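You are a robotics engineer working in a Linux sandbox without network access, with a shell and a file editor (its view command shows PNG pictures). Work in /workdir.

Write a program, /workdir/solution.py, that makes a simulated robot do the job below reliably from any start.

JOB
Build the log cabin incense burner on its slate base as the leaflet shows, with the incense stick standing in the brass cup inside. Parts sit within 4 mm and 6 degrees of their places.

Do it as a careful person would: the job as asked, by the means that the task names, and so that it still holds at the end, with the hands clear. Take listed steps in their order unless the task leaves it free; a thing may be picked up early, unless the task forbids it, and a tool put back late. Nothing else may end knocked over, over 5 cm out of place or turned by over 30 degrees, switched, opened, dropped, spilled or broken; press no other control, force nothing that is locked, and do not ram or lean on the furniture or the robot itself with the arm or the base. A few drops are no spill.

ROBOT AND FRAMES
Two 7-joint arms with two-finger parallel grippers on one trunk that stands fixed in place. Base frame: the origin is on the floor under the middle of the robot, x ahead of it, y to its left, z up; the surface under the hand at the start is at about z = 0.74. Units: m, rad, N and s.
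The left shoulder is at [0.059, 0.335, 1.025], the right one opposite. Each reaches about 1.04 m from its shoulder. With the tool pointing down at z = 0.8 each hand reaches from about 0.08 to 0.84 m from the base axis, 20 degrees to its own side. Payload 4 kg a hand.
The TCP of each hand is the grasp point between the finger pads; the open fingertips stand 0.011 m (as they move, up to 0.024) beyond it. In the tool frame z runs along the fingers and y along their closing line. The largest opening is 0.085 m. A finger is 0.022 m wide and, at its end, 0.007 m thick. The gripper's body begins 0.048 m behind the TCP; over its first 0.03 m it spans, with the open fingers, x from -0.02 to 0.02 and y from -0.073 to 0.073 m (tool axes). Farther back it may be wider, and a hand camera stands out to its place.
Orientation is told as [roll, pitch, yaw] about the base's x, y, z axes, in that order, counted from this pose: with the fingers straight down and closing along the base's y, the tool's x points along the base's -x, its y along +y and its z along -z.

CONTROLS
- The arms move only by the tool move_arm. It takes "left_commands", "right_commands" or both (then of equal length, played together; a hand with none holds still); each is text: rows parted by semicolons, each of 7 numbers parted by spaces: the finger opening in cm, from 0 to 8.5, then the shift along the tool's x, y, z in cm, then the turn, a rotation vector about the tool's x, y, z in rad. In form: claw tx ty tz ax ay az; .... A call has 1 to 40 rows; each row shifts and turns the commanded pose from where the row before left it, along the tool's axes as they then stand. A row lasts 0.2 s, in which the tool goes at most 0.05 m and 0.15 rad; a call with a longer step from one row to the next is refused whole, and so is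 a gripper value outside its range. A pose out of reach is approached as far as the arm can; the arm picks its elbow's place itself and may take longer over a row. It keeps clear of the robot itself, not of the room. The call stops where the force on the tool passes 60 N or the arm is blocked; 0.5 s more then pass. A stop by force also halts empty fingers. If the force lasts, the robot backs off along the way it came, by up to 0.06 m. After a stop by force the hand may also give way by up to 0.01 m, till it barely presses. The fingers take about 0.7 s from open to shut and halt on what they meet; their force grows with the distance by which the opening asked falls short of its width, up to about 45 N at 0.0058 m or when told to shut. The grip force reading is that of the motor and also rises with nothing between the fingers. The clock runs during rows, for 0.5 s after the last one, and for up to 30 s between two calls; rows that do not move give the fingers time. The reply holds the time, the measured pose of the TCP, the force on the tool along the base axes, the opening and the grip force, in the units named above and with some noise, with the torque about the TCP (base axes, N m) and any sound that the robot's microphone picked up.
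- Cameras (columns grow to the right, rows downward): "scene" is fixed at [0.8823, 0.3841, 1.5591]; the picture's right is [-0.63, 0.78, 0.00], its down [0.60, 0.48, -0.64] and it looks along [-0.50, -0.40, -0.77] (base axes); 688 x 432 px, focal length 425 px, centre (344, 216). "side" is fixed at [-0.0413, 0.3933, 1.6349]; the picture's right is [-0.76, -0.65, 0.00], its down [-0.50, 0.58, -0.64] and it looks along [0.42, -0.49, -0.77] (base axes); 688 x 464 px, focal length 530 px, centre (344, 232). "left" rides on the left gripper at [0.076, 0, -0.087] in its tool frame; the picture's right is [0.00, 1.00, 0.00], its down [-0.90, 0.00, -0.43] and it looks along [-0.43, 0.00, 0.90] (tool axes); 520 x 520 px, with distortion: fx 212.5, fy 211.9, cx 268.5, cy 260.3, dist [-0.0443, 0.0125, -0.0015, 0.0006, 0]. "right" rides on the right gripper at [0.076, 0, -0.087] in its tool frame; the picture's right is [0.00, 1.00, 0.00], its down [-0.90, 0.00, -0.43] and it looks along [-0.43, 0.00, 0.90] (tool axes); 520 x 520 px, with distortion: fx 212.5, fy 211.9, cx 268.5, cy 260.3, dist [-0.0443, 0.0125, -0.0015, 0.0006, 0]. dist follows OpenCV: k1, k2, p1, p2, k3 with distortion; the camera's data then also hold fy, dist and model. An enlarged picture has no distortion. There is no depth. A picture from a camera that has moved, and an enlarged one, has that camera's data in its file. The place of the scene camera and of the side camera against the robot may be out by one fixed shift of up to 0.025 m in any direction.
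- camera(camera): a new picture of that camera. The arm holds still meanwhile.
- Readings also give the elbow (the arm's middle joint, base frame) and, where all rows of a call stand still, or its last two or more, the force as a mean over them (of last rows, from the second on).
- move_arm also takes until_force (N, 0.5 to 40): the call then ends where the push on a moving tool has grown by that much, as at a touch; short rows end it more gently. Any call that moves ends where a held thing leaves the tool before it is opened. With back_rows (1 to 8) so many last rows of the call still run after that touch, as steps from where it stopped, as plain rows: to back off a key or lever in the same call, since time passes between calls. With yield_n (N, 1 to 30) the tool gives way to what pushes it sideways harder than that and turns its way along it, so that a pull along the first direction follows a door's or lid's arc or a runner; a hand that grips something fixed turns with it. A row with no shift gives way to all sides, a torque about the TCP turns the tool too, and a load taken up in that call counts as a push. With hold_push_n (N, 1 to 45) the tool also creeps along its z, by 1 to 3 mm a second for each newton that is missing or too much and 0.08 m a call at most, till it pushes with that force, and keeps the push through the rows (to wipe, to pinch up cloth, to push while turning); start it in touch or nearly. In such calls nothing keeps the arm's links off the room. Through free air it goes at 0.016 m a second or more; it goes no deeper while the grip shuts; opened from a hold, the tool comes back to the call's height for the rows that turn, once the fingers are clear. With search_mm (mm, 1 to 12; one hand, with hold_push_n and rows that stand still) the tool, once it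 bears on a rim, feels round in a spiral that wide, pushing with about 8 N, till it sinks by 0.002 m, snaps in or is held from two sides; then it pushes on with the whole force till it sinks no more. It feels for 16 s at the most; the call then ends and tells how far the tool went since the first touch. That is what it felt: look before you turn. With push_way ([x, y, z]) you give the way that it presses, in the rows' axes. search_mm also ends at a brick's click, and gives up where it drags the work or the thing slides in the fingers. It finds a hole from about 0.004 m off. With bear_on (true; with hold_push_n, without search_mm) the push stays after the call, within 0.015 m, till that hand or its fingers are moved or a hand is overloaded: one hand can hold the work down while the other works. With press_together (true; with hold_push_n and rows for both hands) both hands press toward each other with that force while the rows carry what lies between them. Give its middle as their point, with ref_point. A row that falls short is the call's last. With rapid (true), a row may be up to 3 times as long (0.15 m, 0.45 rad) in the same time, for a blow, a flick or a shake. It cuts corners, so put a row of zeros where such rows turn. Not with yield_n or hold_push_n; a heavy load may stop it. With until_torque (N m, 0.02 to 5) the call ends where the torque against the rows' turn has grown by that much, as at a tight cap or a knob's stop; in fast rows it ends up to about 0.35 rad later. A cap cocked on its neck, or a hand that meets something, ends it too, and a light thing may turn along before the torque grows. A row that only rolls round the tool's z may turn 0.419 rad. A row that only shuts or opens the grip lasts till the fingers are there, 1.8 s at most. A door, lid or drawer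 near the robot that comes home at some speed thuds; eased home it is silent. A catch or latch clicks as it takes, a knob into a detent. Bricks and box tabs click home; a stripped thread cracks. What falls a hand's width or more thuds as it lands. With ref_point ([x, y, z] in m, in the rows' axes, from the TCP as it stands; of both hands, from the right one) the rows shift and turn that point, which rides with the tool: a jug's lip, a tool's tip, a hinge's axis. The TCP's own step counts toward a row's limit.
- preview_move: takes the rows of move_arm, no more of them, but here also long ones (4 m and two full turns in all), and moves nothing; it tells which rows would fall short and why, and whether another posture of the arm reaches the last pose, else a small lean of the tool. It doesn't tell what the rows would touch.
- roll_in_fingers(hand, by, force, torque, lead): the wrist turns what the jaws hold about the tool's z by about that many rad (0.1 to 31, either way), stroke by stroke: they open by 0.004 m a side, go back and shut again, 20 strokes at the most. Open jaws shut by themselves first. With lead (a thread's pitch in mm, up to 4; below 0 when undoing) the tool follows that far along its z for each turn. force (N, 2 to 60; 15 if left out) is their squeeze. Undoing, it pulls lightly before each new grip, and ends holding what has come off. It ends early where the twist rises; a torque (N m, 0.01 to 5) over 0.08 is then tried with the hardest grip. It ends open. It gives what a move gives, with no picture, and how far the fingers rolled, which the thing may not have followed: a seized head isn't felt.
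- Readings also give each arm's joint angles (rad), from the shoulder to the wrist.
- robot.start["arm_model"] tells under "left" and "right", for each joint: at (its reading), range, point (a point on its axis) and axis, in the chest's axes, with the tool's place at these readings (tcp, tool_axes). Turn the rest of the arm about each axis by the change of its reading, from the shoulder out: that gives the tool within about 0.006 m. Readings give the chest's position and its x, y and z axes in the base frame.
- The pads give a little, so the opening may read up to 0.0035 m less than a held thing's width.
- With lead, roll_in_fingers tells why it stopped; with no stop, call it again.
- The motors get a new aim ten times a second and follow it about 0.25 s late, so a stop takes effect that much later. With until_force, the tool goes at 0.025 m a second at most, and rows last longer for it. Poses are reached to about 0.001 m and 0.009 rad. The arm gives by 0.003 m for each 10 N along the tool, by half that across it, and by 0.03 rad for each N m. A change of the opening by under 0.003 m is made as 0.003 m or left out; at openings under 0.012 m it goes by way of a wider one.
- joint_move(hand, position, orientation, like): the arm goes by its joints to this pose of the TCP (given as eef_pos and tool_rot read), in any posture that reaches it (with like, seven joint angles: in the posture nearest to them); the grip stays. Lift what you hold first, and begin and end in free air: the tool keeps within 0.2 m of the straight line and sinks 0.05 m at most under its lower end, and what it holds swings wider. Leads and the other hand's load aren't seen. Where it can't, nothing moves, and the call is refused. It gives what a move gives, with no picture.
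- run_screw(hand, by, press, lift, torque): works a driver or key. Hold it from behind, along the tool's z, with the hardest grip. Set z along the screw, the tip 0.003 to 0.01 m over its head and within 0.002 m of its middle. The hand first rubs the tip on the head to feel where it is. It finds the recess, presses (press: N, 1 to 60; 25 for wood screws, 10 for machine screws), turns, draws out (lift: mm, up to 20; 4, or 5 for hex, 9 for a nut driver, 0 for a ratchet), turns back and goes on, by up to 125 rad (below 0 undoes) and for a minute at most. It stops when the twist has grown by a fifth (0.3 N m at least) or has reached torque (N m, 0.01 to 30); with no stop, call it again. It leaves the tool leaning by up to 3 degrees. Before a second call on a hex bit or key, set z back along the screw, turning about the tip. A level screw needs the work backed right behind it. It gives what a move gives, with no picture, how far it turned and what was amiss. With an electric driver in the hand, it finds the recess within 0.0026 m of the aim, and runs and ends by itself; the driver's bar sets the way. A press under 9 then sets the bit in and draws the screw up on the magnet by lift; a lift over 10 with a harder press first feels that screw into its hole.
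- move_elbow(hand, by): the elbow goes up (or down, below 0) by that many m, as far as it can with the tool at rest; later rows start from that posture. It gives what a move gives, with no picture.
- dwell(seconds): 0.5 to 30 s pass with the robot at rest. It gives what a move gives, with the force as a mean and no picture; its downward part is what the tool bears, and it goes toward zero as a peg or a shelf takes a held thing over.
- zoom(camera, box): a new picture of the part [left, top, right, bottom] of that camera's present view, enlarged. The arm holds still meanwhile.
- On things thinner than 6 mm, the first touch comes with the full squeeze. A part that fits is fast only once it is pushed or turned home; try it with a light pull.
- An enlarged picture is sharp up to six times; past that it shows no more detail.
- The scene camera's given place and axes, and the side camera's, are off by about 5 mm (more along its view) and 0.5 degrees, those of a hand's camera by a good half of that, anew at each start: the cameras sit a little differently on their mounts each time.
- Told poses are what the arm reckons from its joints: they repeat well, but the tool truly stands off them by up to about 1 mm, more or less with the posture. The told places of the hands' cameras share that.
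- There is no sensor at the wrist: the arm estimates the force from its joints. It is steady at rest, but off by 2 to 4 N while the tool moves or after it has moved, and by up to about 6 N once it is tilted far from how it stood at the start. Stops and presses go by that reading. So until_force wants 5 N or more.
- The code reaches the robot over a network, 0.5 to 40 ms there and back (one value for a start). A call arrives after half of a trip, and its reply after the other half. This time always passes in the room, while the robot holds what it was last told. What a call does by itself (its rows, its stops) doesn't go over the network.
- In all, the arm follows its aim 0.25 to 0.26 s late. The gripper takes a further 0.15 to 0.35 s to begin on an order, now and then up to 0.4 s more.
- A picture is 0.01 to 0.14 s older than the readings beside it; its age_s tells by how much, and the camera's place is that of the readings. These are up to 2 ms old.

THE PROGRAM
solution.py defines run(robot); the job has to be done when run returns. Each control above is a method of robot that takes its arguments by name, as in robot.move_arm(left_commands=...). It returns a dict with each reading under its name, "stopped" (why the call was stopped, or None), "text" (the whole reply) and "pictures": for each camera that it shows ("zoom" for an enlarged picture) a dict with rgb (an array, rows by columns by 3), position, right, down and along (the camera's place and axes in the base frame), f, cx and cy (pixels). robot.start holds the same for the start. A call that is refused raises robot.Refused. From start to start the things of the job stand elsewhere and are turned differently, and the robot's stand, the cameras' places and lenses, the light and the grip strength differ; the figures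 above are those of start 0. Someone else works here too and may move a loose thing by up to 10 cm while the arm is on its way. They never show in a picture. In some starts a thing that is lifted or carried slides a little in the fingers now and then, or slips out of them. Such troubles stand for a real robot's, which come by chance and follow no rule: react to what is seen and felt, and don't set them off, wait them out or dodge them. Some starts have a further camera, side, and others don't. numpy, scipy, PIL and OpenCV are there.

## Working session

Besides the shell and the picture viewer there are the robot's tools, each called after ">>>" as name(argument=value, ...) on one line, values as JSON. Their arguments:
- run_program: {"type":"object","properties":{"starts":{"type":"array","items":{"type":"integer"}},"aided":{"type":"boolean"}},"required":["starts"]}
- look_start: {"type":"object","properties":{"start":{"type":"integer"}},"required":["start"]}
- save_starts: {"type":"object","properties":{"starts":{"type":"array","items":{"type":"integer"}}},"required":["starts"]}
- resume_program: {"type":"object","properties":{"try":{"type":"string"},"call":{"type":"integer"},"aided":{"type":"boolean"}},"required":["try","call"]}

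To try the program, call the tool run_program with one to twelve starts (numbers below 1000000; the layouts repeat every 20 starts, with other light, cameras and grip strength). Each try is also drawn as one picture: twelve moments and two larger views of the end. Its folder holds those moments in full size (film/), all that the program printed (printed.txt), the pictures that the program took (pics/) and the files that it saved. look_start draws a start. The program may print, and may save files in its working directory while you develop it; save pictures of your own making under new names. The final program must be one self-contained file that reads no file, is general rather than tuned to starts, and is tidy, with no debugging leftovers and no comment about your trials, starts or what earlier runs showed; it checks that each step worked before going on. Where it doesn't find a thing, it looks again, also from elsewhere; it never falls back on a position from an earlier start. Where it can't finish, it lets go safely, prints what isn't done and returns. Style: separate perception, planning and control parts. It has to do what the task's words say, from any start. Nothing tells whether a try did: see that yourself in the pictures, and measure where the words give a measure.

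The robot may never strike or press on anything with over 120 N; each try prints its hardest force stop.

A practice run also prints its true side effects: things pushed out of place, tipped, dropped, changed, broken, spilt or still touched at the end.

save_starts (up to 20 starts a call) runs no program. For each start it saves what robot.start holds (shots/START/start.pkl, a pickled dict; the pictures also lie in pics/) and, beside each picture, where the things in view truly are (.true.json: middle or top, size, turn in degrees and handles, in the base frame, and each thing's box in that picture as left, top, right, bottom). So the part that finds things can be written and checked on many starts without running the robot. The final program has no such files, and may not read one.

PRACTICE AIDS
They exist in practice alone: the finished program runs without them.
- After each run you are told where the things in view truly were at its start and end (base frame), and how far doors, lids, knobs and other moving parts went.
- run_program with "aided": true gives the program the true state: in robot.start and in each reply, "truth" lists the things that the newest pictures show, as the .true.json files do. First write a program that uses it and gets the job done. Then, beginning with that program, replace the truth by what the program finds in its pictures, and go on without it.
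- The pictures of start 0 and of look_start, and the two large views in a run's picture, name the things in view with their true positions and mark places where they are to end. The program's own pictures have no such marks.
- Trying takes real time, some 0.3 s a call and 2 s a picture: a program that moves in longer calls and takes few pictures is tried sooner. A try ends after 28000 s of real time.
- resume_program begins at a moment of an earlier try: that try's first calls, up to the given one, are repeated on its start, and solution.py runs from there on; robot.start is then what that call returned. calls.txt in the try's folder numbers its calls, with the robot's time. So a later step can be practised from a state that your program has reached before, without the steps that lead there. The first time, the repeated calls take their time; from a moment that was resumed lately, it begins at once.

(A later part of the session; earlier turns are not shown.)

>>> run_program(starts=[114,124,125,126,127,128,129,130,131,132,133,134])

```text
start 114: the program ran to its end; ended at 450 s after 299 calls; force stops 0; side effects: none; picture: runs/030_start114/film.png
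truly, at the start (base frame, m): slate base middle [0.524, 0.038, 0.754], turned -89.0 degrees; incense stick middle [0.691, 0.092, 0.755], turned 12.0 degrees; short notched log middle [0.601, -0.391, 0.753], turned 90.0 degrees; long notched log middle [0.342, 0.254, 0.753], turned -84.0 degrees; short notched log middle [0.456, -0.209, 0.753], turned 8.0 degrees; long notched log middle [0.601, 0.435, 0.753], turned 87.0 degrees; short notched log middle [0.384, -0.409, 0.753], turned -111.0 degrees; long notched log middle [0.415, 0.318, 0.753], turned -95.0 degrees; short notched log middle [0.496, -0.124, 0.753], turned -167.0 degrees; long notched log middle [0.517, 0.387, 0.753], turned 106.0 degrees; cabin gable middle [0.705, 0.277, 0.772], turned 80.0 degrees; cabin gable middle [0.648, 0.315, 0.772], turned -90.0 degrees; cabin doorway middle [0.356, -0.085, 0.768], turned 81.0 degrees; cabin roof middle [0.725, -0.284, 0.786], turned -93.0 degrees; stone chimney middle [0.328, 0.028, 0.757], turned -17.0 degrees; log cabin leaflet middle [0.859, 0.07, 0.873], turned -90.0 degrees
truly, at the end (base frame, m): slate base middle [0.524, 0.038, 0.754], turned -89.0 degrees; incense stick middle [0.538, 0.038, 0.774], turned 1.0 degrees; short notched log middle [0.539, -0.031, 0.795], turned 0.0 degrees; long notched log middle [0.489, 0.039, 0.808], turned -90.0 degrees; short notched log middle [0.537, 0.108, 0.769], turned 0.0 degrees; long notched log middle [0.588, 0.039, 0.782], turned 90.0 degrees; short notched log middle [0.538, 0.109, 0.795], turned 0.0 degrees; long notched log middle [0.589, 0.039, 0.808], turned -90.0 degrees; short notched log middle [0.538, -0.031, 0.769], turned -179.0 degrees; long notched log middle [0.488, 0.039, 0.782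], turned 90.0 degrees; cabin gable middle [0.539, -0.031, 0.84], turned 0.0 degrees; cabin gable middle [0.538, 0.109, 0.84], turned 180.0 degrees; cabin doorway middle [0.458, 0.038, 0.784], turned -90.0 degrees; cabin roof middle [0.538, 0.039, 0.861], turned -90.0 degrees; stone chimney middle [0.539, 0.039, 0.91], turned 0.0 degrees
the cabin is built
END t=450 real=914 cpu=68 calls=299

start 124: the program ran to its end; ended at 453 s after 298 calls; force stops 0; side effects: none; picture: runs/030_start124/film.png
truly, at the start (base frame, m): slate base middle [0.538, 0.041, 0.754], turned -76.0 degrees; incense stick middle [0.305, -0.09, 0.755], turned -21.0 degrees; short notched log middle [0.415, -0.154, 0.753], turned 0.0 degrees; long notched log middle [0.289, 0.355, 0.753], turned -87.0 degrees; short notched log middle [0.387, -0.222, 0.753], turned -6.0 degrees; long notched log middle [0.429, 0.341, 0.753], turned -80.0 degrees; short notched log middle [0.403, -0.307, 0.753], turned -170.0 degrees; long notched log middle [0.353, 0.383, 0.753], turned 87.0 degrees; short notched log middle [0.452, -0.433, 0.753], turned -91.0 degrees; long notched log middle [0.714, 0.2, 0.753], turned 89.0 degrees; cabin gable middle [0.598, 0.268, 0.772], turned 79.0 degrees; cabin gable middle [0.605, 0.471, 0.772], turned -152.0 degrees; cabin doorway middle [0.375, -0.084, 0.768], turned 139.0 degrees; cabin roof middle [0.599, -0.264, 0.786], turned -90.0 degrees; stone chimney middle [0.361, -0.018, 0.757], turned 99.0 degrees; log cabin leaflet middle [0.857, 0.054, 0.873], turned -90.0 degrees
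truly, at the end (base frame, m): slate base middle [0.538, 0.041, 0.754], turned -76.0 degrees; incense stick middle [0.551, 0.044, 0.774], turned 27.0 degrees; short notched log middle [0.568, -0.024, 0.769], turned 13.0 degrees; long notched log middle [0.503, 0.033, 0.808], turned -77.0 degrees; short notched log middle [0.535, 0.112, 0.769], turned 14.0 degrees; long notched log middle [0.503, 0.032, 0.782], turned 103.0 degrees; short notched log middle [0.568, -0.023, 0.795], turned -167.0 degrees; long notched log middle [0.6, 0.056, 0.808], turned 103.0 degrees; short notched log middle [0.536, 0.112, 0.795], turned 13.0 degrees; long notched log middle [0.6, 0.055, 0.782], turned 103.0 degrees; cabin gable middle [0.567, -0.024, 0.84], turned 13.0 degrees; cabin gable middle [0.535, 0.112, 0.84], turned -167.0 degrees; cabin doorway middle [0.473, 0.025, 0.784], turned -77.0 degrees; cabin roof middle [0.551, 0.044, 0.861], turned -77.0 degrees; stone chimney middle [0.551, 0.045, 0.91], turned 103.0 degrees
the cabin is built
END t=453 real=882 cpu=60 calls=298

start 125: the program ran to its end; ended at 644 s after 547 calls; force stops 0; side effects: none; picture: runs/030_start125/film.png
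truly, at the start (base frame, m): slate base middle [0.538, -0.089, 0.754], turned -92.0 degrees; incense stick middle [0.299, 0.088, 0.755], turned 25.0 degrees; short notched log middle [0.334, -0.138, 0.753], turned 165.0 degrees; long notched log middle [0.291, 0.252, 0.753], turned -84.0 degrees; short notched log middle [0.329, -0.248, 0.753], turned -11.0 degrees; long notched log middle [0.342, 0.23, 0.753], turned -90.0 degrees; short notched log middle [0.272, -0.461, 0.753], turned -100.0 degrees; long notched log middle [0.41, 0.232, 0.753], turned -89.0 degrees; short notched log middle [0.38, -0.452, 0.753], turned 89.0 degrees; long notched log middle [0.462, 0.219, 0.753], turned -90.0 degrees; cabin gable middle [0.533, 0.267, 0.772], turned -93.0 degrees; cabin gable middle [0.604, 0.181, 0.772], turned 111.0 degrees; cabin doorway middle [0.235, 0.255, 0.768], turned 92.0 degrees; cabin roof middle [0.544, -0.361, 0.786], turned -100.0 degrees; stone chimney middle [0.382, -0.055, 0.757], turned -67.0 degrees; log cabin leaflet middle [0.787, 0.063, 0.873], turned -84.0 degrees
truly, at the end (base frame, m): slate base middle [0.538, -0.089, 0.754], turned -92.0 degrees; incense stick middle [0.553, -0.09, 0.774], turned 34.0 degrees; short notched log middle [0.554, -0.02, 0.769], turned 178.0 degrees; long notched log middle [0.291, 0.252, 0.753], turned -84.0 degrees; short notched log middle [0.55, -0.16, 0.769], turned -2.0 degrees; long notched log middle [0.342, 0.23, 0.753], turned -90.0 degrees; short notched log middle [0.262, -0.46, 0.753], turned -110.0 degrees; long notched log middle [0.602, -0.092, 0.782], turned -92.0 degrees; short notched log middle [0.555, -0.02, 0.795], turned 178.0 degrees; long notched log middle [0.502, -0.088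, 0.782], turned -92.0 degrees; cabin gable middle [0.533, 0.267, 0.772], turned -93.0 degrees; cabin gable middle [0.604, 0.181, 0.772], turned 111.0 degrees; cabin doorway middle [0.235, 0.255, 0.768], turned 92.0 degrees; cabin roof middle [0.544, -0.361, 0.786], turned -100.0 degrees; stone chimney middle [0.382, -0.055, 0.757], turned -67.0 degrees
the short log slipped out of the fingers; looking again
the right hand did not get to where it was sent; looking again
the right hand did not get to where it was sent; looking again
the right hand did not get to where it was sent; looking again
the right hand did not get to where it was sent; looking again
the right hand did not get to where it was sent; looking again
the right hand did not get to where it was sent; looking again
the right hand did not get to where it was sent; looking again
the right hand did not get to where it was sent; looking again
the right hand did not get to where it was sent; looking again
the right hand did not get to where it was sent; looking again
the right hand did not get to where it was sent; looking again
the right hand did not get to where it was sent; looking again
the right hand did not get to where it was sent; looking again
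the right hand did not get to where it was sent; looking again
the right hand did not get to where it was sent; looking again
the right hand did not get to where it was sent; looking again
the right hand did not get to where it was sent; looking again
the right hand did not get to where it was sent; looking again
the right hand did not get to where it was sent; looking again
the right hand did not get to where it was sent; looking again
the right hand did not get to where it was sent; looking again
the right hand did not get to where it was sent; looking again
the right hand did not get to where it was sent; looking again
the right hand did not get to where it was sent; looking again
the right hand did not get to where it was sent; looking again
the right hand did not get to where it was sent; looking again
the right hand did not get to where it was sent; looking again
the right hand did not get to where it was sent; looking again
the right hand did not get to where it was sent; looking again
stopped: too much has gone wrong
not done: short log, long log, long log, doorway, gable, gable, roof, chimney
END t=644 real=1175 cpu=90 calls=547

start 126: the program ran to its end; ended at 989 s after 541 calls; force stops 0; side effects: none; picture: runs/030_start126/film.png
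truly, at the start (base frame, m): slate base middle [0.506, 0.064, 0.754], turned 13.0 degrees; incense stick middle [0.519, -0.117, 0.755], turned -152.0 degrees; short notched log middle [0.357, -0.426, 0.753], turned -153.0 degrees; long notched log middle [0.293, 0.383, 0.753], turned -91.0 degrees; short notched log middle [0.312, -0.158, 0.753], turned 3.0 degrees; long notched log middle [0.343, 0.348, 0.753], turned -88.0 degrees; short notched log middle [0.332, -0.25, 0.753], turned 2.0 degrees; long notched log middle [0.409, 0.382, 0.753], turned -86.0 degrees; short notched log middle [0.296, -0.322, 0.753], turned 2.0 degrees; long notched log middle [0.476, 0.344, 0.753], turned -97.0 degrees; cabin gable middle [0.572, 0.309, 0.772], turned 96.0 degrees; cabin gable middle [0.717, 0.306, 0.772], turned 94.0 degrees; cabin doorway middle [0.267, -0.009, 0.768], turned 173.0 degrees; cabin roof middle [0.545, -0.252, 0.786], turned -87.0 degrees; stone chimney middle [0.306, 0.055, 0.757], turned -135.0 degrees
truly, at the end (base frame, m): slate base middle [0.506, 0.064, 0.754], turned 13.0 degrees; incense stick middle [0.503, 0.077, 0.774], turned -131.0 degrees; short notched log middle [0.435, 0.062, 0.795], turned -77.0 degrees; long notched log middle [0.492, 0.126, 0.808], turned -168.0 degrees; short notched log middle [0.572, 0.092, 0.795], turned 102.0 degrees; long notched log middle [0.515, 0.028, 0.808], turned -168.0 degrees; short notched log middle [0.572, 0.092, 0.769], turned 103.0 degrees; long notched log middle [0.492, 0.126, 0.782], turned -168.0 degrees; short notched log middle [0.435, 0.062, 0.769], turned -78.0 degrees; long notched log middle [0.514, 0.029, 0.782], turned -168.0 degrees; cabin gable middle [0.572, 0.092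, 0.84], turned 102.0 degrees; cabin gable middle [0.435, 0.062, 0.84], turned 103.0 degrees; cabin doorway middle [0.521, -0.001, 0.784], turned 13.0 degrees; cabin roof middle [0.504, 0.077, 0.861], turned 12.0 degrees; stone chimney middle [0.504, 0.077, 0.91], turned -168.0 degrees
the long log is not where it was; looking again
the cabin is built
END t=989 real=1849 cpu=296 calls=541

start 127: the program ran to its end; ended at 613 s after 367 calls; force stops 0; side effects: none; picture: runs/030_start127/film.png
truly, at the start (base frame, m): slate base middle [0.557, -0.069, 0.754], turned 5.0 degrees; incense stick middle [0.313, 0.061, 0.755], turned -114.0 degrees; short notched log middle [0.362, -0.216, 0.753], turned -178.0 degrees; long notched log middle [0.322, 0.205, 0.753], turned -100.0 degrees; short notched log middle [0.432, -0.314, 0.753], turned 9.0 degrees; long notched log middle [0.389, 0.219, 0.753], turned -93.0 degrees; short notched log middle [0.44, -0.399, 0.753], turned 159.0 degrees; long notched log middle [0.458, 0.251, 0.753], turned -93.0 degrees; short notched log middle [0.399, -0.526, 0.753], turned -125.0 degrees; long notched log middle [0.513, 0.226, 0.753], turned -91.0 degrees; cabin gable middle [0.656, 0.353, 0.772], turned 15.0 degrees; cabin gable middle [0.613, 0.221, 0.772], turned -125.0 degrees; cabin doorway middle [0.377, 0.021, 0.768], turned 70.0 degrees; cabin roof middle [0.649, -0.329, 0.786], turned -82.0 degrees; stone chimney middle [0.363, -0.14, 0.757], turned -147.0 degrees
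truly, at the end (base frame, m): slate base middle [0.557, -0.069, 0.754], turned 5.0 degrees; incense stick middle [0.557, -0.056, 0.774], turned -83.0 degrees; short notched log middle [0.487, -0.062, 0.769], turned 95.0 degrees; long notched log middle [0.561, -0.105, 0.782], turned -175.0 degrees; short notched log middle [0.626, -0.049, 0.769], turned 95.0 degrees; long notched log middle [0.552, -0.006, 0.782], turned -175.0 degrees; short notched log middle [0.487, -0.061, 0.795], turned -85.0 degrees; long notched log middle [0.561, -0.106, 0.808], turned -175.0 degrees; short notched log middle [0.626, -0.049, 0.795], turned -85.0 degrees; long notched log middle [0.552, -0.006, 0.808], turned 5.0 degrees; cabin gable middle [0.487, -0.061, 0.84], turned -85.0 degrees; cabin gable middle [0.627, -0.05, 0.84], turned -85.0 degrees; cabin doorway middle [0.563, -0.136, 0.784], turned 6.0 degrees; cabin roof middle [0.557, -0.055, 0.861], turned -175.0 degrees; stone chimney middle [0.557, -0.055, 0.91], turned -175.0 degrees
the short log slipped out of the fingers; looking again
the short log slipped out of the fingers; looking again
the short log slipped out of the fingers; looking again
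the cabin is built
END t=613 real=1306 cpu=158 calls=367

start 128: the program ran to its end; ended at 622 s after 379 calls; force stops 0; side effects: none; picture: runs/030_start128/film.png
truly, at the start (base frame, m): slate base middle [0.664, -0.098, 0.754], turned -89.0 degrees; incense stick middle [0.369, 0.088, 0.755], turned -26.0 degrees; short notched log middle [0.44, -0.24, 0.753], turned 0.0 degrees; long notched log middle [0.359, 0.292, 0.753], turned -94.0 degrees; short notched log middle [0.384, -0.468, 0.753], turned -105.0 degrees; long notched log middle [0.427, 0.212, 0.753], turned -94.0 degrees; short notched log middle [0.462, -0.338, 0.753], turned -162.0 degrees; long notched log middle [0.421, -0.072, 0.753], turned -157.0 degrees; short notched log middle [0.522, -0.484, 0.753], turned 115.0 degrees; long notched log middle [0.584, 0.114, 0.753], turned 170.0 degrees; cabin gable middle [0.677, 0.264, 0.772], turned 23.0 degrees; cabin gable middle [0.737, 0.128, 0.772], turned -99.0 degrees; cabin doorway middle [0.433, 0.078, 0.768], turned -162.0 degrees; cabin roof middle [0.673, -0.361, 0.786], turned -87.0 degrees; stone chimney middle [0.436, -0.182, 0.757], turned -74.0 degrees; log cabin leaflet middle [0.89, 0.013, 0.873], turned -92.0 degrees
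truly, at the end (base frame, m): slate base middle [0.664, -0.098, 0.754], turned -89.0 degrees; incense stick middle [0.677, -0.098, 0.774], turned -84.0 degrees; short notched log middle [0.679, -0.166, 0.795], turned 1.0 degrees; long notched log middle [0.729, -0.095, 0.808], turned -89.0 degrees; short notched log middle [0.677, -0.026, 0.795], turned -179.0 degrees; long notched log middle [0.628, -0.097, 0.808], turned -89.0 degrees; short notched log middle [0.676, -0.027, 0.769], turned -179.0 degrees; long notched log middle [0.628, -0.098, 0.782], turned 91.0 degrees; short notched log middle [0.679, -0.167, 0.769], turned -179.0 degrees; long notched log middle [0.728, -0.096, 0.782], turned -89.0 degrees; cabin gable middle [0.678, -0.026, 0.84], turned 1.0 degrees; cabin gable middle [0.68, -0.166, 0.84], turned 1.0 degrees; cabin doorway middle [0.598, -0.098, 0.784], turned -89.0 degrees; cabin roof middle [0.679, -0.096, 0.861], turned -89.0 degrees; stone chimney middle [0.679, -0.095, 0.91], turned 1.0 degrees
the short log slipped out of the fingers; looking again
the roof slipped out of the fingers; looking again
the cabin is built
END t=622 real=1260 cpu=124 calls=379

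start 129: the program ran to its end; ended at 471 s after 319 calls; force stops 0; side effects: none; picture: runs/030_start129/film.png
truly, at the start (base frame, m): slate base middle [0.519, -0.059, 0.754], turned 84.0 degrees; incense stick middle [0.381, -0.243, 0.755], turned 70.0 degrees; short notched log middle [0.494, -0.226, 0.753], turned -11.0 degrees; long notched log middle [0.334, 0.229, 0.753], turned -86.0 degrees; short notched log middle [0.398, -0.296, 0.753], turned 1.0 degrees; long notched log middle [0.39, 0.26, 0.753], turned -90.0 degrees; short notched log middle [0.435, -0.372, 0.753], turned -178.0 degrees; long notched log middle [0.693, 0.015, 0.753], turned 100.0 degrees; short notched log middle [0.455, -0.552, 0.753], turned 130.0 degrees; long notched log middle [0.494, 0.258, 0.753], turned -129.0 degrees; cabin gable middle [0.608, 0.156, 0.772], turned 90.0 degrees; cabin gable middle [0.704, 0.292, 0.772], turned -142.0 degrees; cabin doorway middle [0.308, 0.087, 0.768], turned 90.0 degrees; cabin roof middle [0.724, -0.401, 0.786], turned 21.0 degrees; stone chimney middle [0.318, -0.083, 0.757], turned 167.0 degrees; log cabin leaflet middle [0.86, -0.039, 0.873], turned -93.0 degrees
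truly, at the end (base frame, m): slate base middle [0.519, -0.059, 0.754], turned 84.0 degrees; incense stick middle [0.506, -0.058, 0.774], turned 113.0 degrees; short notched log middle [0.513, 0.012, 0.769], turned -6.0 degrees; long notched log middle [0.456, -0.053, 0.782], turned -95.0 degrees; short notched log middle [0.513, 0.012, 0.795], turned -6.0 degrees; long notched log middle [0.556, -0.063, 0.782], turned -96.0 degrees; short notched log middle [0.499, -0.127, 0.795], turned 174.0 degrees; long notched log middle [0.456, -0.052, 0.808], turned 84.0 degrees; short notched log middle [0.5, -0.127, 0.769], turned 175.0 degrees; long notched log middle [0.556, -0.063, 0.808], turned -96.0 degrees; cabin gable middle [0.5, -0.127, 0.84], turned -6.0 degrees; cabin gable middle [0.513, 0.012, 0.84], turned 174.0 degrees; cabin doorway middle [0.586, -0.065, 0.784], turned 84.0 degrees; cabin roof middle [0.506, -0.057, 0.861], turned 84.0 degrees; stone chimney middle [0.506, -0.057, 0.91], turned 175.0 degrees
the short log is not where it was; looking again
the cabin is built
END t=470 real=938 cpu=83 calls=319

start 130: the program ran to its end; ended at 589 s after 379 calls; force stops 0; side effects: none; picture: runs/030_start130/film.png
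truly, at the start (base frame, m): slate base middle [0.571, -0.05, 0.754], turned -90.0 degrees; incense stick middle [0.697, -0.18, 0.755], turned -158.0 degrees; short notched log middle [0.343, 0.016, 0.753], turned -80.0 degrees; long notched log middle [0.364, 0.276, 0.753], turned 88.0 degrees; short notched log middle [0.652, -0.265, 0.753], turned -155.0 degrees; long notched log middle [0.428, 0.355, 0.753], turned -97.0 degrees; short notched log middle [0.44, -0.292, 0.753], turned -35.0 degrees; long notched log middle [0.511, 0.195, 0.753], turned 86.0 degrees; short notched log middle [0.421, -0.481, 0.753], turned 128.0 degrees; long notched log middle [0.58, 0.239, 0.753], turned -96.0 degrees; cabin gable middle [0.67, 0.159, 0.772], turned 61.0 degrees; cabin gable middle [0.802, 0.316, 0.772], turned -5.0 degrees; cabin doorway middle [0.437, 0.16, 0.768], turned -139.0 degrees; cabin roof middle [0.688, -0.465, 0.786], turned -177.0 degrees; stone chimney middle [0.422, -0.115, 0.757], turned -32.0 degrees; log cabin leaflet middle [0.875, -0.084, 0.873], turned -93.0 degrees
truly, at the end (base frame, m): slate base middle [0.571, -0.05, 0.754], turned -90.0 degrees; incense stick middle [0.584, -0.051, 0.774], turned -129.0 degrees; short notched log middle [0.586, 0.02, 0.769], turned 180.0 degrees; long notched log middle [0.635, -0.05, 0.782], turned 90.0 degrees; short notched log middle [0.585, -0.12, 0.769], turned 180.0 degrees; long notched log middle [0.636, -0.05, 0.808], turned -90.0 degrees; short notched log middle [0.586, 0.02, 0.795], turned 0.0 degrees; long notched log middle [0.535, -0.05, 0.782], turned 90.0 degrees; short notched log middle [0.585, -0.12, 0.795], turned 180.0 degrees; long notched log middle [0.535, -0.05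, 0.808], turned -90.0 degrees; cabin gable middle [0.585, 0.021, 0.84], turned 0.0 degrees; cabin gable middle [0.585, -0.12, 0.84], turned 0.0 degrees; cabin doorway middle [0.505, -0.05, 0.784], turned -91.0 degrees; cabin roof middle [0.585, -0.049, 0.861], turned -90.0 degrees; stone chimney middle [0.585, -0.049, 0.91], turned -1.0 degrees
the short log slipped out of the fingers; looking again
the short log slipped out of the fingers; looking again
the gable slipped out of the fingers; looking again
the gable slipped out of the fingers; looking again
the cabin is built
END t=589 real=1189 cpu=130 calls=379

start 131: the program ran to its end; ended at 520 s after 335 calls; force stops 0; side effects: none; picture: runs/030_start131/film.png
truly, at the start (base frame, m): slate base middle [0.574, -0.066, 0.754], turned 87.0 degrees; incense stick middle [0.427, -0.117, 0.755], turned 24.0 degrees; short notched log middle [0.479, -0.227, 0.753], turned 10.0 degrees; long notched log middle [0.377, 0.226, 0.753], turned -92.0 degrees; short notched log middle [0.419, -0.294, 0.753], turned 7.0 degrees; long notched log middle [0.442, 0.253, 0.753], turned -96.0 degrees; short notched log middle [0.489, -0.403, 0.753], turned 2.0 degrees; long notched log middle [0.509, 0.239, 0.753], turned -97.0 degrees; short notched log middle [0.444, -0.48, 0.753], turned 171.0 degrees; long notched log middle [0.61, 0.2, 0.753], turned -86.0 degrees; cabin gable middle [0.704, 0.157, 0.772], turned 73.0 degrees; cabin gable middle [0.735, -0.015, 0.772], turned 66.0 degrees; cabin doorway middle [0.396, 0.014, 0.768], turned 34.0 degrees; cabin roof middle [0.706, -0.387, 0.786], turned 168.0 degrees; stone chimney middle [0.338, -0.064, 0.757], turned 105.0 degrees
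truly, at the end (base frame, m): slate base middle [0.574, -0.066, 0.754], turned 87.0 degrees; incense stick middle [0.561, -0.065, 0.774], turned 60.0 degrees; short notched log middle [0.557, -0.135, 0.769], turned -3.0 degrees; long notched log middle [0.511, -0.062, 0.782], turned -93.0 degrees; short notched log middle [0.564, 0.005, 0.795], turned -3.0 degrees; long notched log middle [0.611, -0.067, 0.808], turned -93.0 degrees; short notched log middle [0.564, 0.005, 0.769], turned -3.0 degrees; long notched log middle [0.61, -0.067, 0.782], turned -93.0 degrees; short notched log middle [0.557, -0.135, 0.795], turned 177.0 degrees; long notched log middle [0.511, -0.062, 0.808], turned -93.0 degrees; cabin gable middle [0.564, 0.006, 0.84], turned -3.0 degrees; cabin gable middle [0.557, -0.134, 0.84], turned -3.0 degrees; cabin doorway middle [0.641, -0.068, 0.784], turned 87.0 degrees; cabin roof middle [0.561, -0.064, 0.861], turned -93.0 degrees; stone chimney middle [0.56, -0.064, 0.91], turned 87.0 degrees
the gable slipped out of the fingers; looking again
the cabin is built
END t=520 real=1123 cpu=102 calls=335

start 132: the program ran to its end; ended at 636 s after 380 calls; force stops 0; side effects: none; picture: runs/030_start132/film.png
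truly, at the start (base frame, m): slate base middle [0.464, -0.085, 0.754], turned -94.0 degrees; incense stick middle [0.282, -0.14, 0.755], turned 93.0 degrees; short notched log middle [0.334, -0.237, 0.753], turned 2.0 degrees; long notched log middle [0.269, 0.218, 0.753], turned -95.0 degrees; short notched log middle [0.329, -0.309, 0.753], turned -167.0 degrees; long notched log middle [0.336, 0.235, 0.753], turned -97.0 degrees; short notched log middle [0.401, -0.51, 0.753], turned 95.0 degrees; long notched log middle [0.392, 0.19, 0.753], turned -90.0 degrees; short notched log middle [0.307, -0.527, 0.753], turned -74.0 degrees; long notched log middle [0.529, 0.2, 0.753], turned -148.0 degrees; cabin gable middle [0.633, -0.036, 0.772], turned 92.0 degrees; cabin gable middle [0.787, 0.228, 0.772], turned 78.0 degrees; cabin doorway middle [0.312, 0.068, 0.768], turned -86.0 degrees; cabin roof middle [0.54, -0.365, 0.786], turned -89.0 degrees; stone chimney middle [0.292, -0.022, 0.757], turned 30.0 degrees; log cabin leaflet middle [0.781, -0.129, 0.873], turned -94.0 degrees
truly, at the end (base frame, m): slate base middle [0.464, -0.085, 0.754], turned -94.0 degrees; incense stick middle [0.478, -0.086, 0.774], turned 139.0 degrees; short notched log middle [0.482, -0.016, 0.769], turned -4.0 degrees; long notched log middle [0.527, -0.089, 0.782], turned -94.0 degrees; short notched log middle [0.483, -0.016, 0.795], turned 176.0 degrees; long notched log middle [0.428, -0.083, 0.808], turned -94.0 degrees; short notched log middle [0.473, -0.156, 0.769], turned 176.0 degrees; long notched log middle [0.428, -0.083, 0.782], turned -94.0 degrees; short notched log middle [0.472, -0.156, 0.795], turned -4.0 degrees; long notched log middle [0.528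, -0.09, 0.808], turned -94.0 degrees; cabin gable middle [0.482, -0.016, 0.84], turned -4.0 degrees; cabin gable middle [0.473, -0.155, 0.84], turned -4.0 degrees; cabin doorway middle [0.397, -0.08, 0.784], turned -94.0 degrees; cabin roof middle [0.477, -0.085, 0.861], turned -94.0 degrees; stone chimney middle [0.477, -0.085, 0.91], turned -4.0 degrees
the short log slipped out of the fingers; looking again
the doorway slipped out of the fingers; looking again
the cabin is built
END t=636 real=1335 cpu=159 calls=380

start 133: the program ran to its end; ended at 439 s after 298 calls; force stops 0; side effects: none; picture: runs/030_start133/film.png
truly, at the start (base frame, m): slate base middle [0.472, 0.05, 0.754], turned -90.0 degrees; incense stick middle [0.334, -0.262, 0.755], turned 76.0 degrees; short notched log middle [0.318, 0.038, 0.753], turned 104.0 degrees; long notched log middle [0.278, 0.344, 0.753], turned -76.0 degrees; short notched log middle [0.315, -0.212, 0.753], turned 3.0 degrees; long notched log middle [0.353, 0.324, 0.753], turned -94.0 degrees; short notched log middle [0.551, -0.132, 0.753], turned -153.0 degrees; long notched log middle [0.404, 0.334, 0.753], turned -92.0 degrees; short notched log middle [0.414, -0.402, 0.753], turned -34.0 degrees; long notched log middle [0.657, 0.358, 0.753], turned 67.0 degrees; cabin gable middle [0.506, 0.422, 0.772], turned 77.0 degrees; cabin gable middle [0.628, 0.06, 0.772], turned 91.0 degrees; cabin doorway middle [0.565, 0.275, 0.768], turned -74.0 degrees; cabin roof middle [0.624, -0.335, 0.786], turned 112.0 degrees; stone chimney middle [0.296, 0.182, 0.757], turned 42.0 degrees; log cabin leaflet middle [0.79, 0.028, 0.873], turned -86.0 degrees
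truly, at the end (base frame, m): slate base middle [0.472, 0.05, 0.754], turned -90.0 degrees; incense stick middle [0.485, 0.05, 0.774], turned 120.0 degrees; short notched log middle [0.485, -0.02, 0.795], turned 0.0 degrees; long notched log middle [0.536, 0.051, 0.808], turned -90.0 degrees; short notched log middle [0.485, 0.12, 0.769], turned 0.0 degrees; long notched log middle [0.436, 0.051, 0.808], turned -90.0 degrees; short notched log middle [0.486, -0.02, 0.769], turned -180.0 degrees; long notched log middle [0.435, 0.05, 0.782], turned -90.0 degrees; short notched log middle [0.485, 0.12, 0.795], turned 0.0 degrees; long notched log middle [0.535, 0.051, 0.782], turned 90.0 degrees; cabin gable middle [0.486, -0.019, 0.84], turned 0.0 degrees; cabin gable middle [0.486, 0.12, 0.84], turned 0.0 degrees; cabin doorway middle [0.405, 0.05, 0.784], turned -90.0 degrees; cabin roof middle [0.486, 0.051, 0.861], turned 90.0 degrees; stone chimney middle [0.486, 0.051, 0.91], turned 0.0 degrees
the cabin is built
END t=439 real=886 cpu=67 calls=298

start 134: the program ran to its end; ended at 558 s after 340 calls; force stops 0; side effects: none; picture: runs/030_start134/film.png
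truly, at the start (base frame, m): slate base middle [0.524, 0.038, 0.754], turned -89.0 degrees; incense stick middle [0.691, 0.092, 0.755], turned 12.0 degrees; short notched log middle [0.601, -0.391, 0.753], turned 90.0 degrees; long notched log middle [0.342, 0.254, 0.753], turned -84.0 degrees; short notched log middle [0.456, -0.209, 0.753], turned 8.0 degrees; long notched log middle [0.601, 0.435, 0.753], turned 87.0 degrees; short notched log middle [0.384, -0.409, 0.753], turned -111.0 degrees; long notched log middle [0.415, 0.318, 0.753], turned -95.0 degrees; short notched log middle [0.496, -0.124, 0.753], turned -167.0 degrees; long notched log middle [0.517, 0.387, 0.753], turned 106.0 degrees; cabin gable middle [0.705, 0.277, 0.772], turned 80.0 degrees; cabin gable middle [0.648, 0.315, 0.772], turned -90.0 degrees; cabin doorway middle [0.356, -0.085, 0.768], turned 81.0 degrees; cabin roof middle [0.725, -0.284, 0.786], turned -93.0 degrees; stone chimney middle [0.328, 0.028, 0.757], turned -17.0 degrees
truly, at the end (base frame, m): slate base middle [0.524, 0.038, 0.754], turned -89.0 degrees; incense stick middle [0.538, 0.038, 0.774], turned 9.0 degrees; short notched log middle [0.539, -0.032, 0.795], turned 1.0 degrees; long notched log middle [0.488, 0.038, 0.808], turned -89.0 degrees; short notched log middle [0.537, 0.108, 0.769], turned 1.0 degrees; long notched log middle [0.488, 0.038, 0.782], turned 91.0 degrees; short notched log middle [0.536, 0.109, 0.795], turned 1.0 degrees; long notched log middle [0.588, 0.039, 0.808], turned -89.0 degrees; short notched log middle [0.538, -0.032, 0.769], turned -180.0 degrees; long notched log middle [0.588, 0.039, 0.782], turned 91.0 degrees; cabin gable middle [0.538, -0.031, 0.84], turned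 0.0 degrees; cabin gable middle [0.536, 0.109, 0.84], turned -179.0 degrees; cabin doorway middle [0.458, 0.037, 0.784], turned -90.0 degrees; cabin roof middle [0.537, 0.039, 0.861], turned -89.0 degrees; stone chimney middle [0.538, 0.039, 0.91], turned 1.0 degrees
the short log slipped out of the fingers; looking again
the long log is not where it was; looking again
the cabin is built
END t=558 real=1125 cpu=118 calls=340
```

```bash
cd /workdir; grep -n -m1 "TROUBLE" runs/030_start125/trace.txt | cut -d: -f1 | while read n; do sed -n "$n,$((n+60))p" runs/030_start125/trace.txt | grep -v " fit \|stray" | head -30 | cut -c1-230; done; echo; grep "TROUBLE\|INSPECT\|HANDOVER\|UNWIND\|LANDING\|PUSH\|move.*False\|eview" runs/030_start126/trace.txt | cut -c1-130 | head -50
```

```text
 221.4 #141 TROUBLE the short log slipped out of the fingers [278 -457 860] 1.8s after grasp ['stopped in row 6 (right hand): the held thing left the tool; the comma']
 222.5 #142 REVIEW [278 -457] 0.55
 233.3 #149   move right False  left [1.4 -13.9 7.7] 2.6deg F [0.6 0.3 1.2] gap 85.2 sq 0
 233.3 #149 TROUBLE the right hand did not get to where it was sent [342 -613 1045] 13.7s after grasp []
 234.5 #150   move right False  left [-0.2 -0.4 18.1] 0.0deg F [0.9 0.0 -0.5] gap 85.2 sq 0
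 239.8 #152   move right False  left [10.0 -55.0 -43.8] 33.8deg F [0.9 0.1 0.3] gap 85.2 sq 0
 239.8 #152 TROUBLE the right hand did not get to where it was sent [344 -613 1097] 20.2s after grasp []
 240.8 #153   move right False  left [-0.8 0.6 52.0] 0.1deg F [0.2 -0.3 -0.3] gap 85.2 sq 0
 241.7 #155   move right False  left [8.0 -54.4 -60.2] 32.3deg F [1.0 0.3 0.6] gap 85.2 sq 0
 241.7 #155 TROUBLE the right hand did not get to where it was sent [346 -613 1113] 22.1s after grasp []
 242.6 #156   move right False  left [-0.6 1.1 52.9] 0.5deg F [0.2 0.2 -0.2] gap 85.2 sq 0
 243.6 #158   move right False  left [5.9 -52.9 -75.9] 30.8deg F [0.9 0.6 0.0] gap 85.2 sq 0
 243.6 #158 TROUBLE the right hand did not get to where it was sent [348 -615 1129] 24.0s after grasp []
 244.5 #159   move right False  left [0.1 0.3 55.3] 0.1deg F [0.8 -0.2 0.1] gap 85.2 sq 0
 244.5 #160    explain short log 0.98 [263 -461 753] r0;
 244.5 #160 INSPECT 11s True short log 0.98 [263 -461 753] r0; TRUE None
 244.5 #160 reviewed 15s built 6 missing []
 244.5 #160 PICK 0s right short log 0.98 [263 -461 753] r0; of 216 z [-0.01 0.22 -0.97] open 41 cost 3.7
 256.9 #161   move right False  left [4.6 -54.0 -88.4] 29.9deg F [0.7 -0.1 0.1] gap 41.2 sq 0
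 256.9 #161 TROUBLE the right hand did not get to where it was sent [349 -614 1141] 37.3s after grasp []
 257.9 #162   move right False  left [0.3 1.6 55.3] 0.6deg F [0.5 -0.5 -1.0] gap 41.2 sq 0
 257.9 #162 REVIEW [349 -614] 0.55
 259.6 #163   move right False  left [4.2 -53.8 -100.4] 28.1deg F [0.3 -0.1 0.0] gap 85.2 sq 0
 259.6 #163 TROUBLE the right hand did not get to where it was sent [349 -614 1153] 40.0s after grasp []
 260.5 #164   move right False  left [-0.5 2.8 55.9] 0.0deg F [2.2 -0.4 0.1] gap 85.2 sq 0
 261.5 #166   move right False  left [3.6 -52.6 -106.0] 26.2deg F [2.2 0.0 1.9] gap 85.2 sq 0
 261.5 #166 TROUBLE the right hand did not get to where it was sent [350 -615 1159] 41.9s after grasp []
 262.5 #167   move right False  left [-1.5 1.7 53.3] 1.1deg F [0.4 0.4 0.3] gap 85.2 sq 0
 263.7 #169   move right False  left [1.0 -50.9 -113.3] 24.0deg F [0.7 -1.1 1.4] gap 85.2 sq 0
 263.7 #169 TROUBLE the right hand did not get to where it was sent [353 -617 1166] 44.1s after grasp []

  84.3 #38 reviewed 3s built 0 missing ['short log']
 108.8 #52 INSPECT 11s True long log 0.79 [408 381 752] r0; TRUE None
 108.8 #52 reviewed 20s built 0 missing ['short log']
 134.8 #61 reviewed 2s built 0 missing ['short log']
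 148.4 #70 reviewed 4s built 0 missing ['short log']
 162.8 #79 reviewed 2s built 0 missing ['short log']
 174.1 #87 reviewed 3s built 0 missing ['short log']
 202.4 #102 INSPECT 11s True long log 0.81 [475 343 751] rNone up[-0.00 -0.02 1.00]; TRUE None
 222.6 #108 INSPECT 11s False short log 0.00 [292 362 753] r0; TRUE None
 222.6 #108 reviewed 30s built 0 missing ['short log'] long log 0.81 [475 343 751] rNone up[-0.00 -0.02 1.00];
 252.4 #123 INSPECT 5s False short log 0.00 [842 -382 860] r0; TRUE None
 252.4 #123 reviewed 7s built 0 missing ['short log'] long log 0.81 [475 343 751] rNone up[-0.00 -0.02 1.00];
 279.5 #138 INSPECT 10s True long log 0.79 [475 343 752] r0; TRUE None
 299.1 #144 INSPECT 9s False short log 0.00 [293 402 753] r0; TRUE None
 299.1 #144 reviewed 26s built 0 missing ['short log']
 328.8 #159 INSPECT 5s False short log 0.00 [822 -506 838] r0; TRUE None
 328.8 #159 reviewed 7s built 0 missing ['short log']
 410.4 #213 TROUBLE the long log is not where it was [301 -159 753] 16.6s after grasp []
 438.8 #229 INSPECT 14s False long log 0.00 [295 -160 754] r0; TRUE None
 464.1 #235 INSPECT 14s True short log 0.95 [312 -159 754] r0; TRUE None
 464.1 #235 reviewed 39s built 3 missing ['long log']
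 486.2 #243 reviewed 2s built 3 missing ['long log']
 513.3 #258 INSPECT 4s True incense stick 0.84 [503 76 774] rNone up[-0.00 -0.00 1.00]; TRUE None
 513.3 #258 reviewed 9s built 3 missing ['long log']
 538.5 #273 INSPECT 5s False long log 0.00 [839 -388 839] r0; TRUE None
 538.5 #273 reviewed 8s built 3 missing ['long log']
 552.1 #281 reviewed 2s built 3 missing ['long log']
 587.4 #296 INSPECT 14s True short log 0.87 [435 61 770] rNone up[-0.00 0.00 1.00]; TRUE None
 610.9 #302 INSPECT 3s True incense stick 0.83 [503 76 774] rNone up[-0.00 -0.00 1.00]; TRUE None
 610.9 #302 reviewed 30s built 3 missing ['long log']
 636.5 #316 INSPECT 9s True long log 0.70 [292 382 752] r0; TRUE None
 636.5 #316 reviewed 14s built 3 missing []
 887.4 #487 INSPECT 11s True doorway 0.83 [520 -3 783] rNone up[-0.01 0.00 1.00]; TRUE None
 907.7 #493 INSPECT 4s True incense stick 0.83 [502 76 773] rNone up[-0.01 0.00 1.00]; TRUE None
 907.7 #493 reviewed 24s built 12 missing []
 984.5 #540 reviewed 1s built 14 missing []
```

```bash
cd /workdir; ls; wc -l src/*; cat src/70_control.py
```

```text
all.txt
bench
bench.py
bench2.py
bench3.py
body.py
build.sh
chk.py
close0.pkl
close1.pkl
col.pkl
col2.pkl
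col3.pkl
course.py
dev.py
devlib.py
devtail.py
dims.pkl
errs.py
errs2.py
handb
joints.pkl
joints.py
lay.py
m1.png
m2.png
margins.py
meas.py
measstate.pkl
mkhand.py
mkresume.py
mock.py
mock_events.py
mockrun
mont.py
pics
record.py
resume.pkl
roof59.pkl
runs
shots
show.py
solution.py
src
src_v1
src_v2
src_v3
src_v4
src_v5
src_v6
src_v7
stage.pkl
stage.py
start0
sub.py
t1.py
t10.py
t11.py
t12.py
t13.py
t14.py
t15.py
t16.py
t17.py
t18.py
t19.py
t2.py
t20.py
t21.py
t22.py
t23.py
t24.py
t25.py
t26.py
t27.py
t28.py
t3.py
t30.py
t31.py
t32.py
t33.py
t34.py
t35.py
t36.py
t37.py
t38.py
t39.py
t4.py
t40.py
t41.py
t42.py
t43.py
t44.py
t45.py
t46.py
t47.py
t48.py
t49.py
t5.py
t50.py
t51.py
t52.py
t53.py
t54.py
t55.py
t56.py
t57.py
t58.py
t59.py
t6.py
t60.py
t61.py
t62.py
t7.py
t8.py
t9.py
v.py
x_drop.py
x_hand.py
x_resume.py
x_survey.py
x_trace.py
    13 src/00_head.py
     3 src/05_materials.py
   158 src/10_geometry.py
   163 src/20_kit.py
   155 src/30_pictures.py
   155 src/40_fit.py
   193 src/50_search.py
   138 src/52_strays.py
    77 src/60_reach.py
   114 src/62_scene.py
    99 src/64_grips.py
   202 src/66_plan.py
    45 src/68_paths.py
   186 src/70_control.py
   222 src/75_lookout.py
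   253 src/80_job.py
  2176 total


# ---------------------------------------------------------------------------
# Control: the arms with their grippers and cameras
# ---------------------------------------------------------------------------

WIDE_OPEN = 0.085
MOST_ROWS = 40
ROW_SHIFT, ROW_TURN = 0.049, 0.147
PARKED_JOINTS = (-0.7, 0.2, 0.0, 1.6, 0.0, 1.35)


class Trouble(Exception):
    """A step did not go as planned; things round `spot` may not be as believed."""

    def __init__(self, what, spot):
        super().__init__(what)
        self.spot = np.array(spot[:2])


class Stuck(Exception):
    """The job cannot be finished."""


def tool_reading(reply, side):
    rotation = Rotation.from_euler("xyz", reply[f"{side}_tool_rot"]).as_matrix()
    return pose(reply[f"{side}_eef_pos"], rotation @ FINGERS_DOWN)


class Arm:
    """One arm: where its tool is, what it holds, and the poses at which it came to grief."""

    def __init__(self, robot, side):
        self.robot, self.side = robot, side
        self.sign = 1 if side == "left" else -1
        self.reach = Reach(robot.start, side)
        self.opening = WIDE_OPEN
        self.load = None
        self.parked = True
        self.setbacks = []
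        self.eye = Eye(robot.start["pictures"][side], tool_reading(robot.start, side))
        self.read(robot.start)

    def read(self, reply):
        def reading(name):
            return reply[f"{self.side}_{name}"]
        self.told = tool_reading(reply, self.side)
        self.tool = shifted(self.told, self.eye.offset)
        self.gap = reading("finger_gap")
        self.twist = self.reach.twist_sign * reading("joint angles")[6]
        self.wound = abs(reading("joint angles")[2]) > 1.5
        self.stopped = reply["stopped"]

    def finds(self):
        """The hand and its load as things that stand in the room."""
        load = [Find(self.load.kind, self.tool @ self.load.held)] if self.load else []
        return [Find(hand_kind(round(self.gap / MM)), self.tool), *load]

    def rows(self, path):
        """The steps, in the tool's own axes, that lead along the poses; they are shorter with a load."""
        rows, last, pace = [], self.tool, 0.5 if self.load else 1.0
        for T in path:
            count = int(max(distance(last, T) / ROW_SHIFT, angle(last, T) / ROW_TURN) / pace) + 1
            poses = [between(last, T, k / count) for k in range(count + 1)]
            for a, b in itertools.pairwise(poses):
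                step = inverse(a) @ b
                rows.append(np.r_[100 * step[:3, 3], turn_vector(step[:3, :3])])
            last = T
        return rows

    def text(self, rows):
        return ";".join(" ".join(f"{v:.4f}" for v in (100 * self.opening, *row)) for row in rows)

    def send(self, rows, **options):
        try:
            self.read(self.robot.move_arm(**{f"{self.side}_commands": self.text(rows)}, **options))
        except self.robot.Refused as refusal:
            raise Trouble(f"a move was refused: {refusal}", self.tool[:3, 3]) from refusal
        if self.load and self.gap < self.load.width - 0.0042:
            kind, self.load = self.load.kind, None
            raise Trouble(f"the {kind.name} slipped out of the fingers", self.tool[:3, 3])

    def move(self, path, settle=0, **options):
        """Follows the poses; tells whether the tool got to the last one."""
        for first in range(0, len(path), MOST_ROWS):
            leg = path[first:first + MOST_ROWS]
            rows = self.rows(leg) + [np.zeros(6)] * settle
            for row in range(0, len(rows), MOST_ROWS):
                self.send(rows[row:row + MOST_ROWS], **options)
                if self.stopped:
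                    return False
            if distance(self.tool, leg[-1]) > 0.012 or angle(self.tool, leg[-1]) > 0.06:
                return False
        return True

    def go(self, path, **options):
        """Follows the poses, or raises Trouble."""
        if not self.move(path, **options):
            self.setbacks.append(path[-1])
            raise Trouble(f"the {self.side} hand did not get to where it was sent", self.tool[:3, 3])

    def set_fingers(self, opening):
        self.opening = opening
        self.send([np.zeros(6)])

    def grasp(self, load):
        self.set_fingers(max(load.width - 0.006, 0.0))
        if abs(self.gap - load.width) > 0.004:
            self.set_fingers(min(max(self.gap, load.width) + RELEASE_ROOM, WIDE_OPEN))
            raise Trouble(f"the fingers did not take the {load.kind.name}", self.tool[:3, 3])
        self.load = load

    def release(self):
        load, self.load = self.load, None
        self.set_fingers(load.width + RELEASE_ROOM)

    def back_off(self, settle=0):
        self.move([self.reach.pulled_in(backed(self.tool, rise)) for rise in (0.015, 0.04, 0.07)], settle=settle)

    def unwind(self):
        """Brings the parked arm back to its plain posture, as a wound-up shoulder runs into its stop."""
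        orientation = Rotation.from_matrix(self.told[:3, :3] @ FINGERS_DOWN).as_euler("xyz")
        like = [*PARKED_JOINTS, float(self.reach.twist_sign * self.reach.posture(self.tool)[2])]
        with contextlib.suppress(self.robot.Refused):
            self.read(self.robot.joint_move(hand=self.side, position=self.told[:3, 3].tolist(),
                                            orientation=orientation.tolist(), like=like))

    def look(self, points=None, margin=0.0):
        """A picture of the points with this much room round them; without points, the whole view."""
        lens = self.eye.lens
        size = min(lens["rgb"].shape[:2])
        middle, half = np.full(2, size / 2), size / 2
        if points is not None:
            local = apply(inverse(self.tool @ self.eye.mount), points)
            depth = np.maximum(local[:, 2:], 0.02)
            flat = np.vstack([(local[:, :2] + s * margin) / depth for s in (-1, 1)])
            flat *= 1 + lens["dist"][0] * np.minimum((flat ** 2).sum(1, keepdims=True), 1.5)
            pixels = np.clip(flat * lens["f"] + [lens["cx"], lens["cy"]], 0, size)
            half = np.clip(np.ptp(pixels, axis=0).max() / 2, size / 10, size / 2)
            middle = np.clip((pixels.min(0) + pixels.max(0)) / 2, half, size - half)
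        corner, side = (middle - half).astype(int).tolist(), int(2 * half)
        data = self.robot.zoom(camera=self.side, box=[*corner, corner[0] + side, corner[1] + side])["pictures"]["zoom"]
        self.eye.compare(data, self.told)
        picture = Picture(data, self.eye, self.gap)
        self.tool = picture.tool
        return picture


class Crew:
    """Both arms: one works while the other waits at its side of the table."""

    def __init__(self, robot, scene):
        self.scene = scene
        self.arms = [Arm(robot, "right"), Arm(robot, "left")]
        self.arms[1].parked = False

    def other(self, arm):
        return self.arms[arm is self.arms[0]]

    def travel(self, arm, goal, settle=2):
        """Takes the tool to a pose above the goal; an arm that has wound up goes by its parking place."""
        if arm.wound:
            self.cross(arm, parking(arm))
            arm.unwind()
        self.cross(arm, goal, settle)

    def cross(self, arm, goal, settle=0):
        path = route(arm, goal, cloud_of(self.scene.finds() + self.other(arm).finds()))
        if path is None:
            arm.setbacks.append(goal)
            raise Trouble(f"the {arm.side} hand has no clear way", goal[:3, 3])
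        arm.go(path, settle=settle)

    def park(self, arm):
        self.cross(arm, parking(arm))
        arm.parked = True

    def use(self, arm):
        other = self.other(arm)
        if not other.parked and not other.load:
            self.park(other)
        arm.parked = False
        return arm

    def arm_for(self, spot):
        return self.use(min(self.arms, key=lambda arm: -arm.sign * spot[1] + 0.12 * arm.parked))
```

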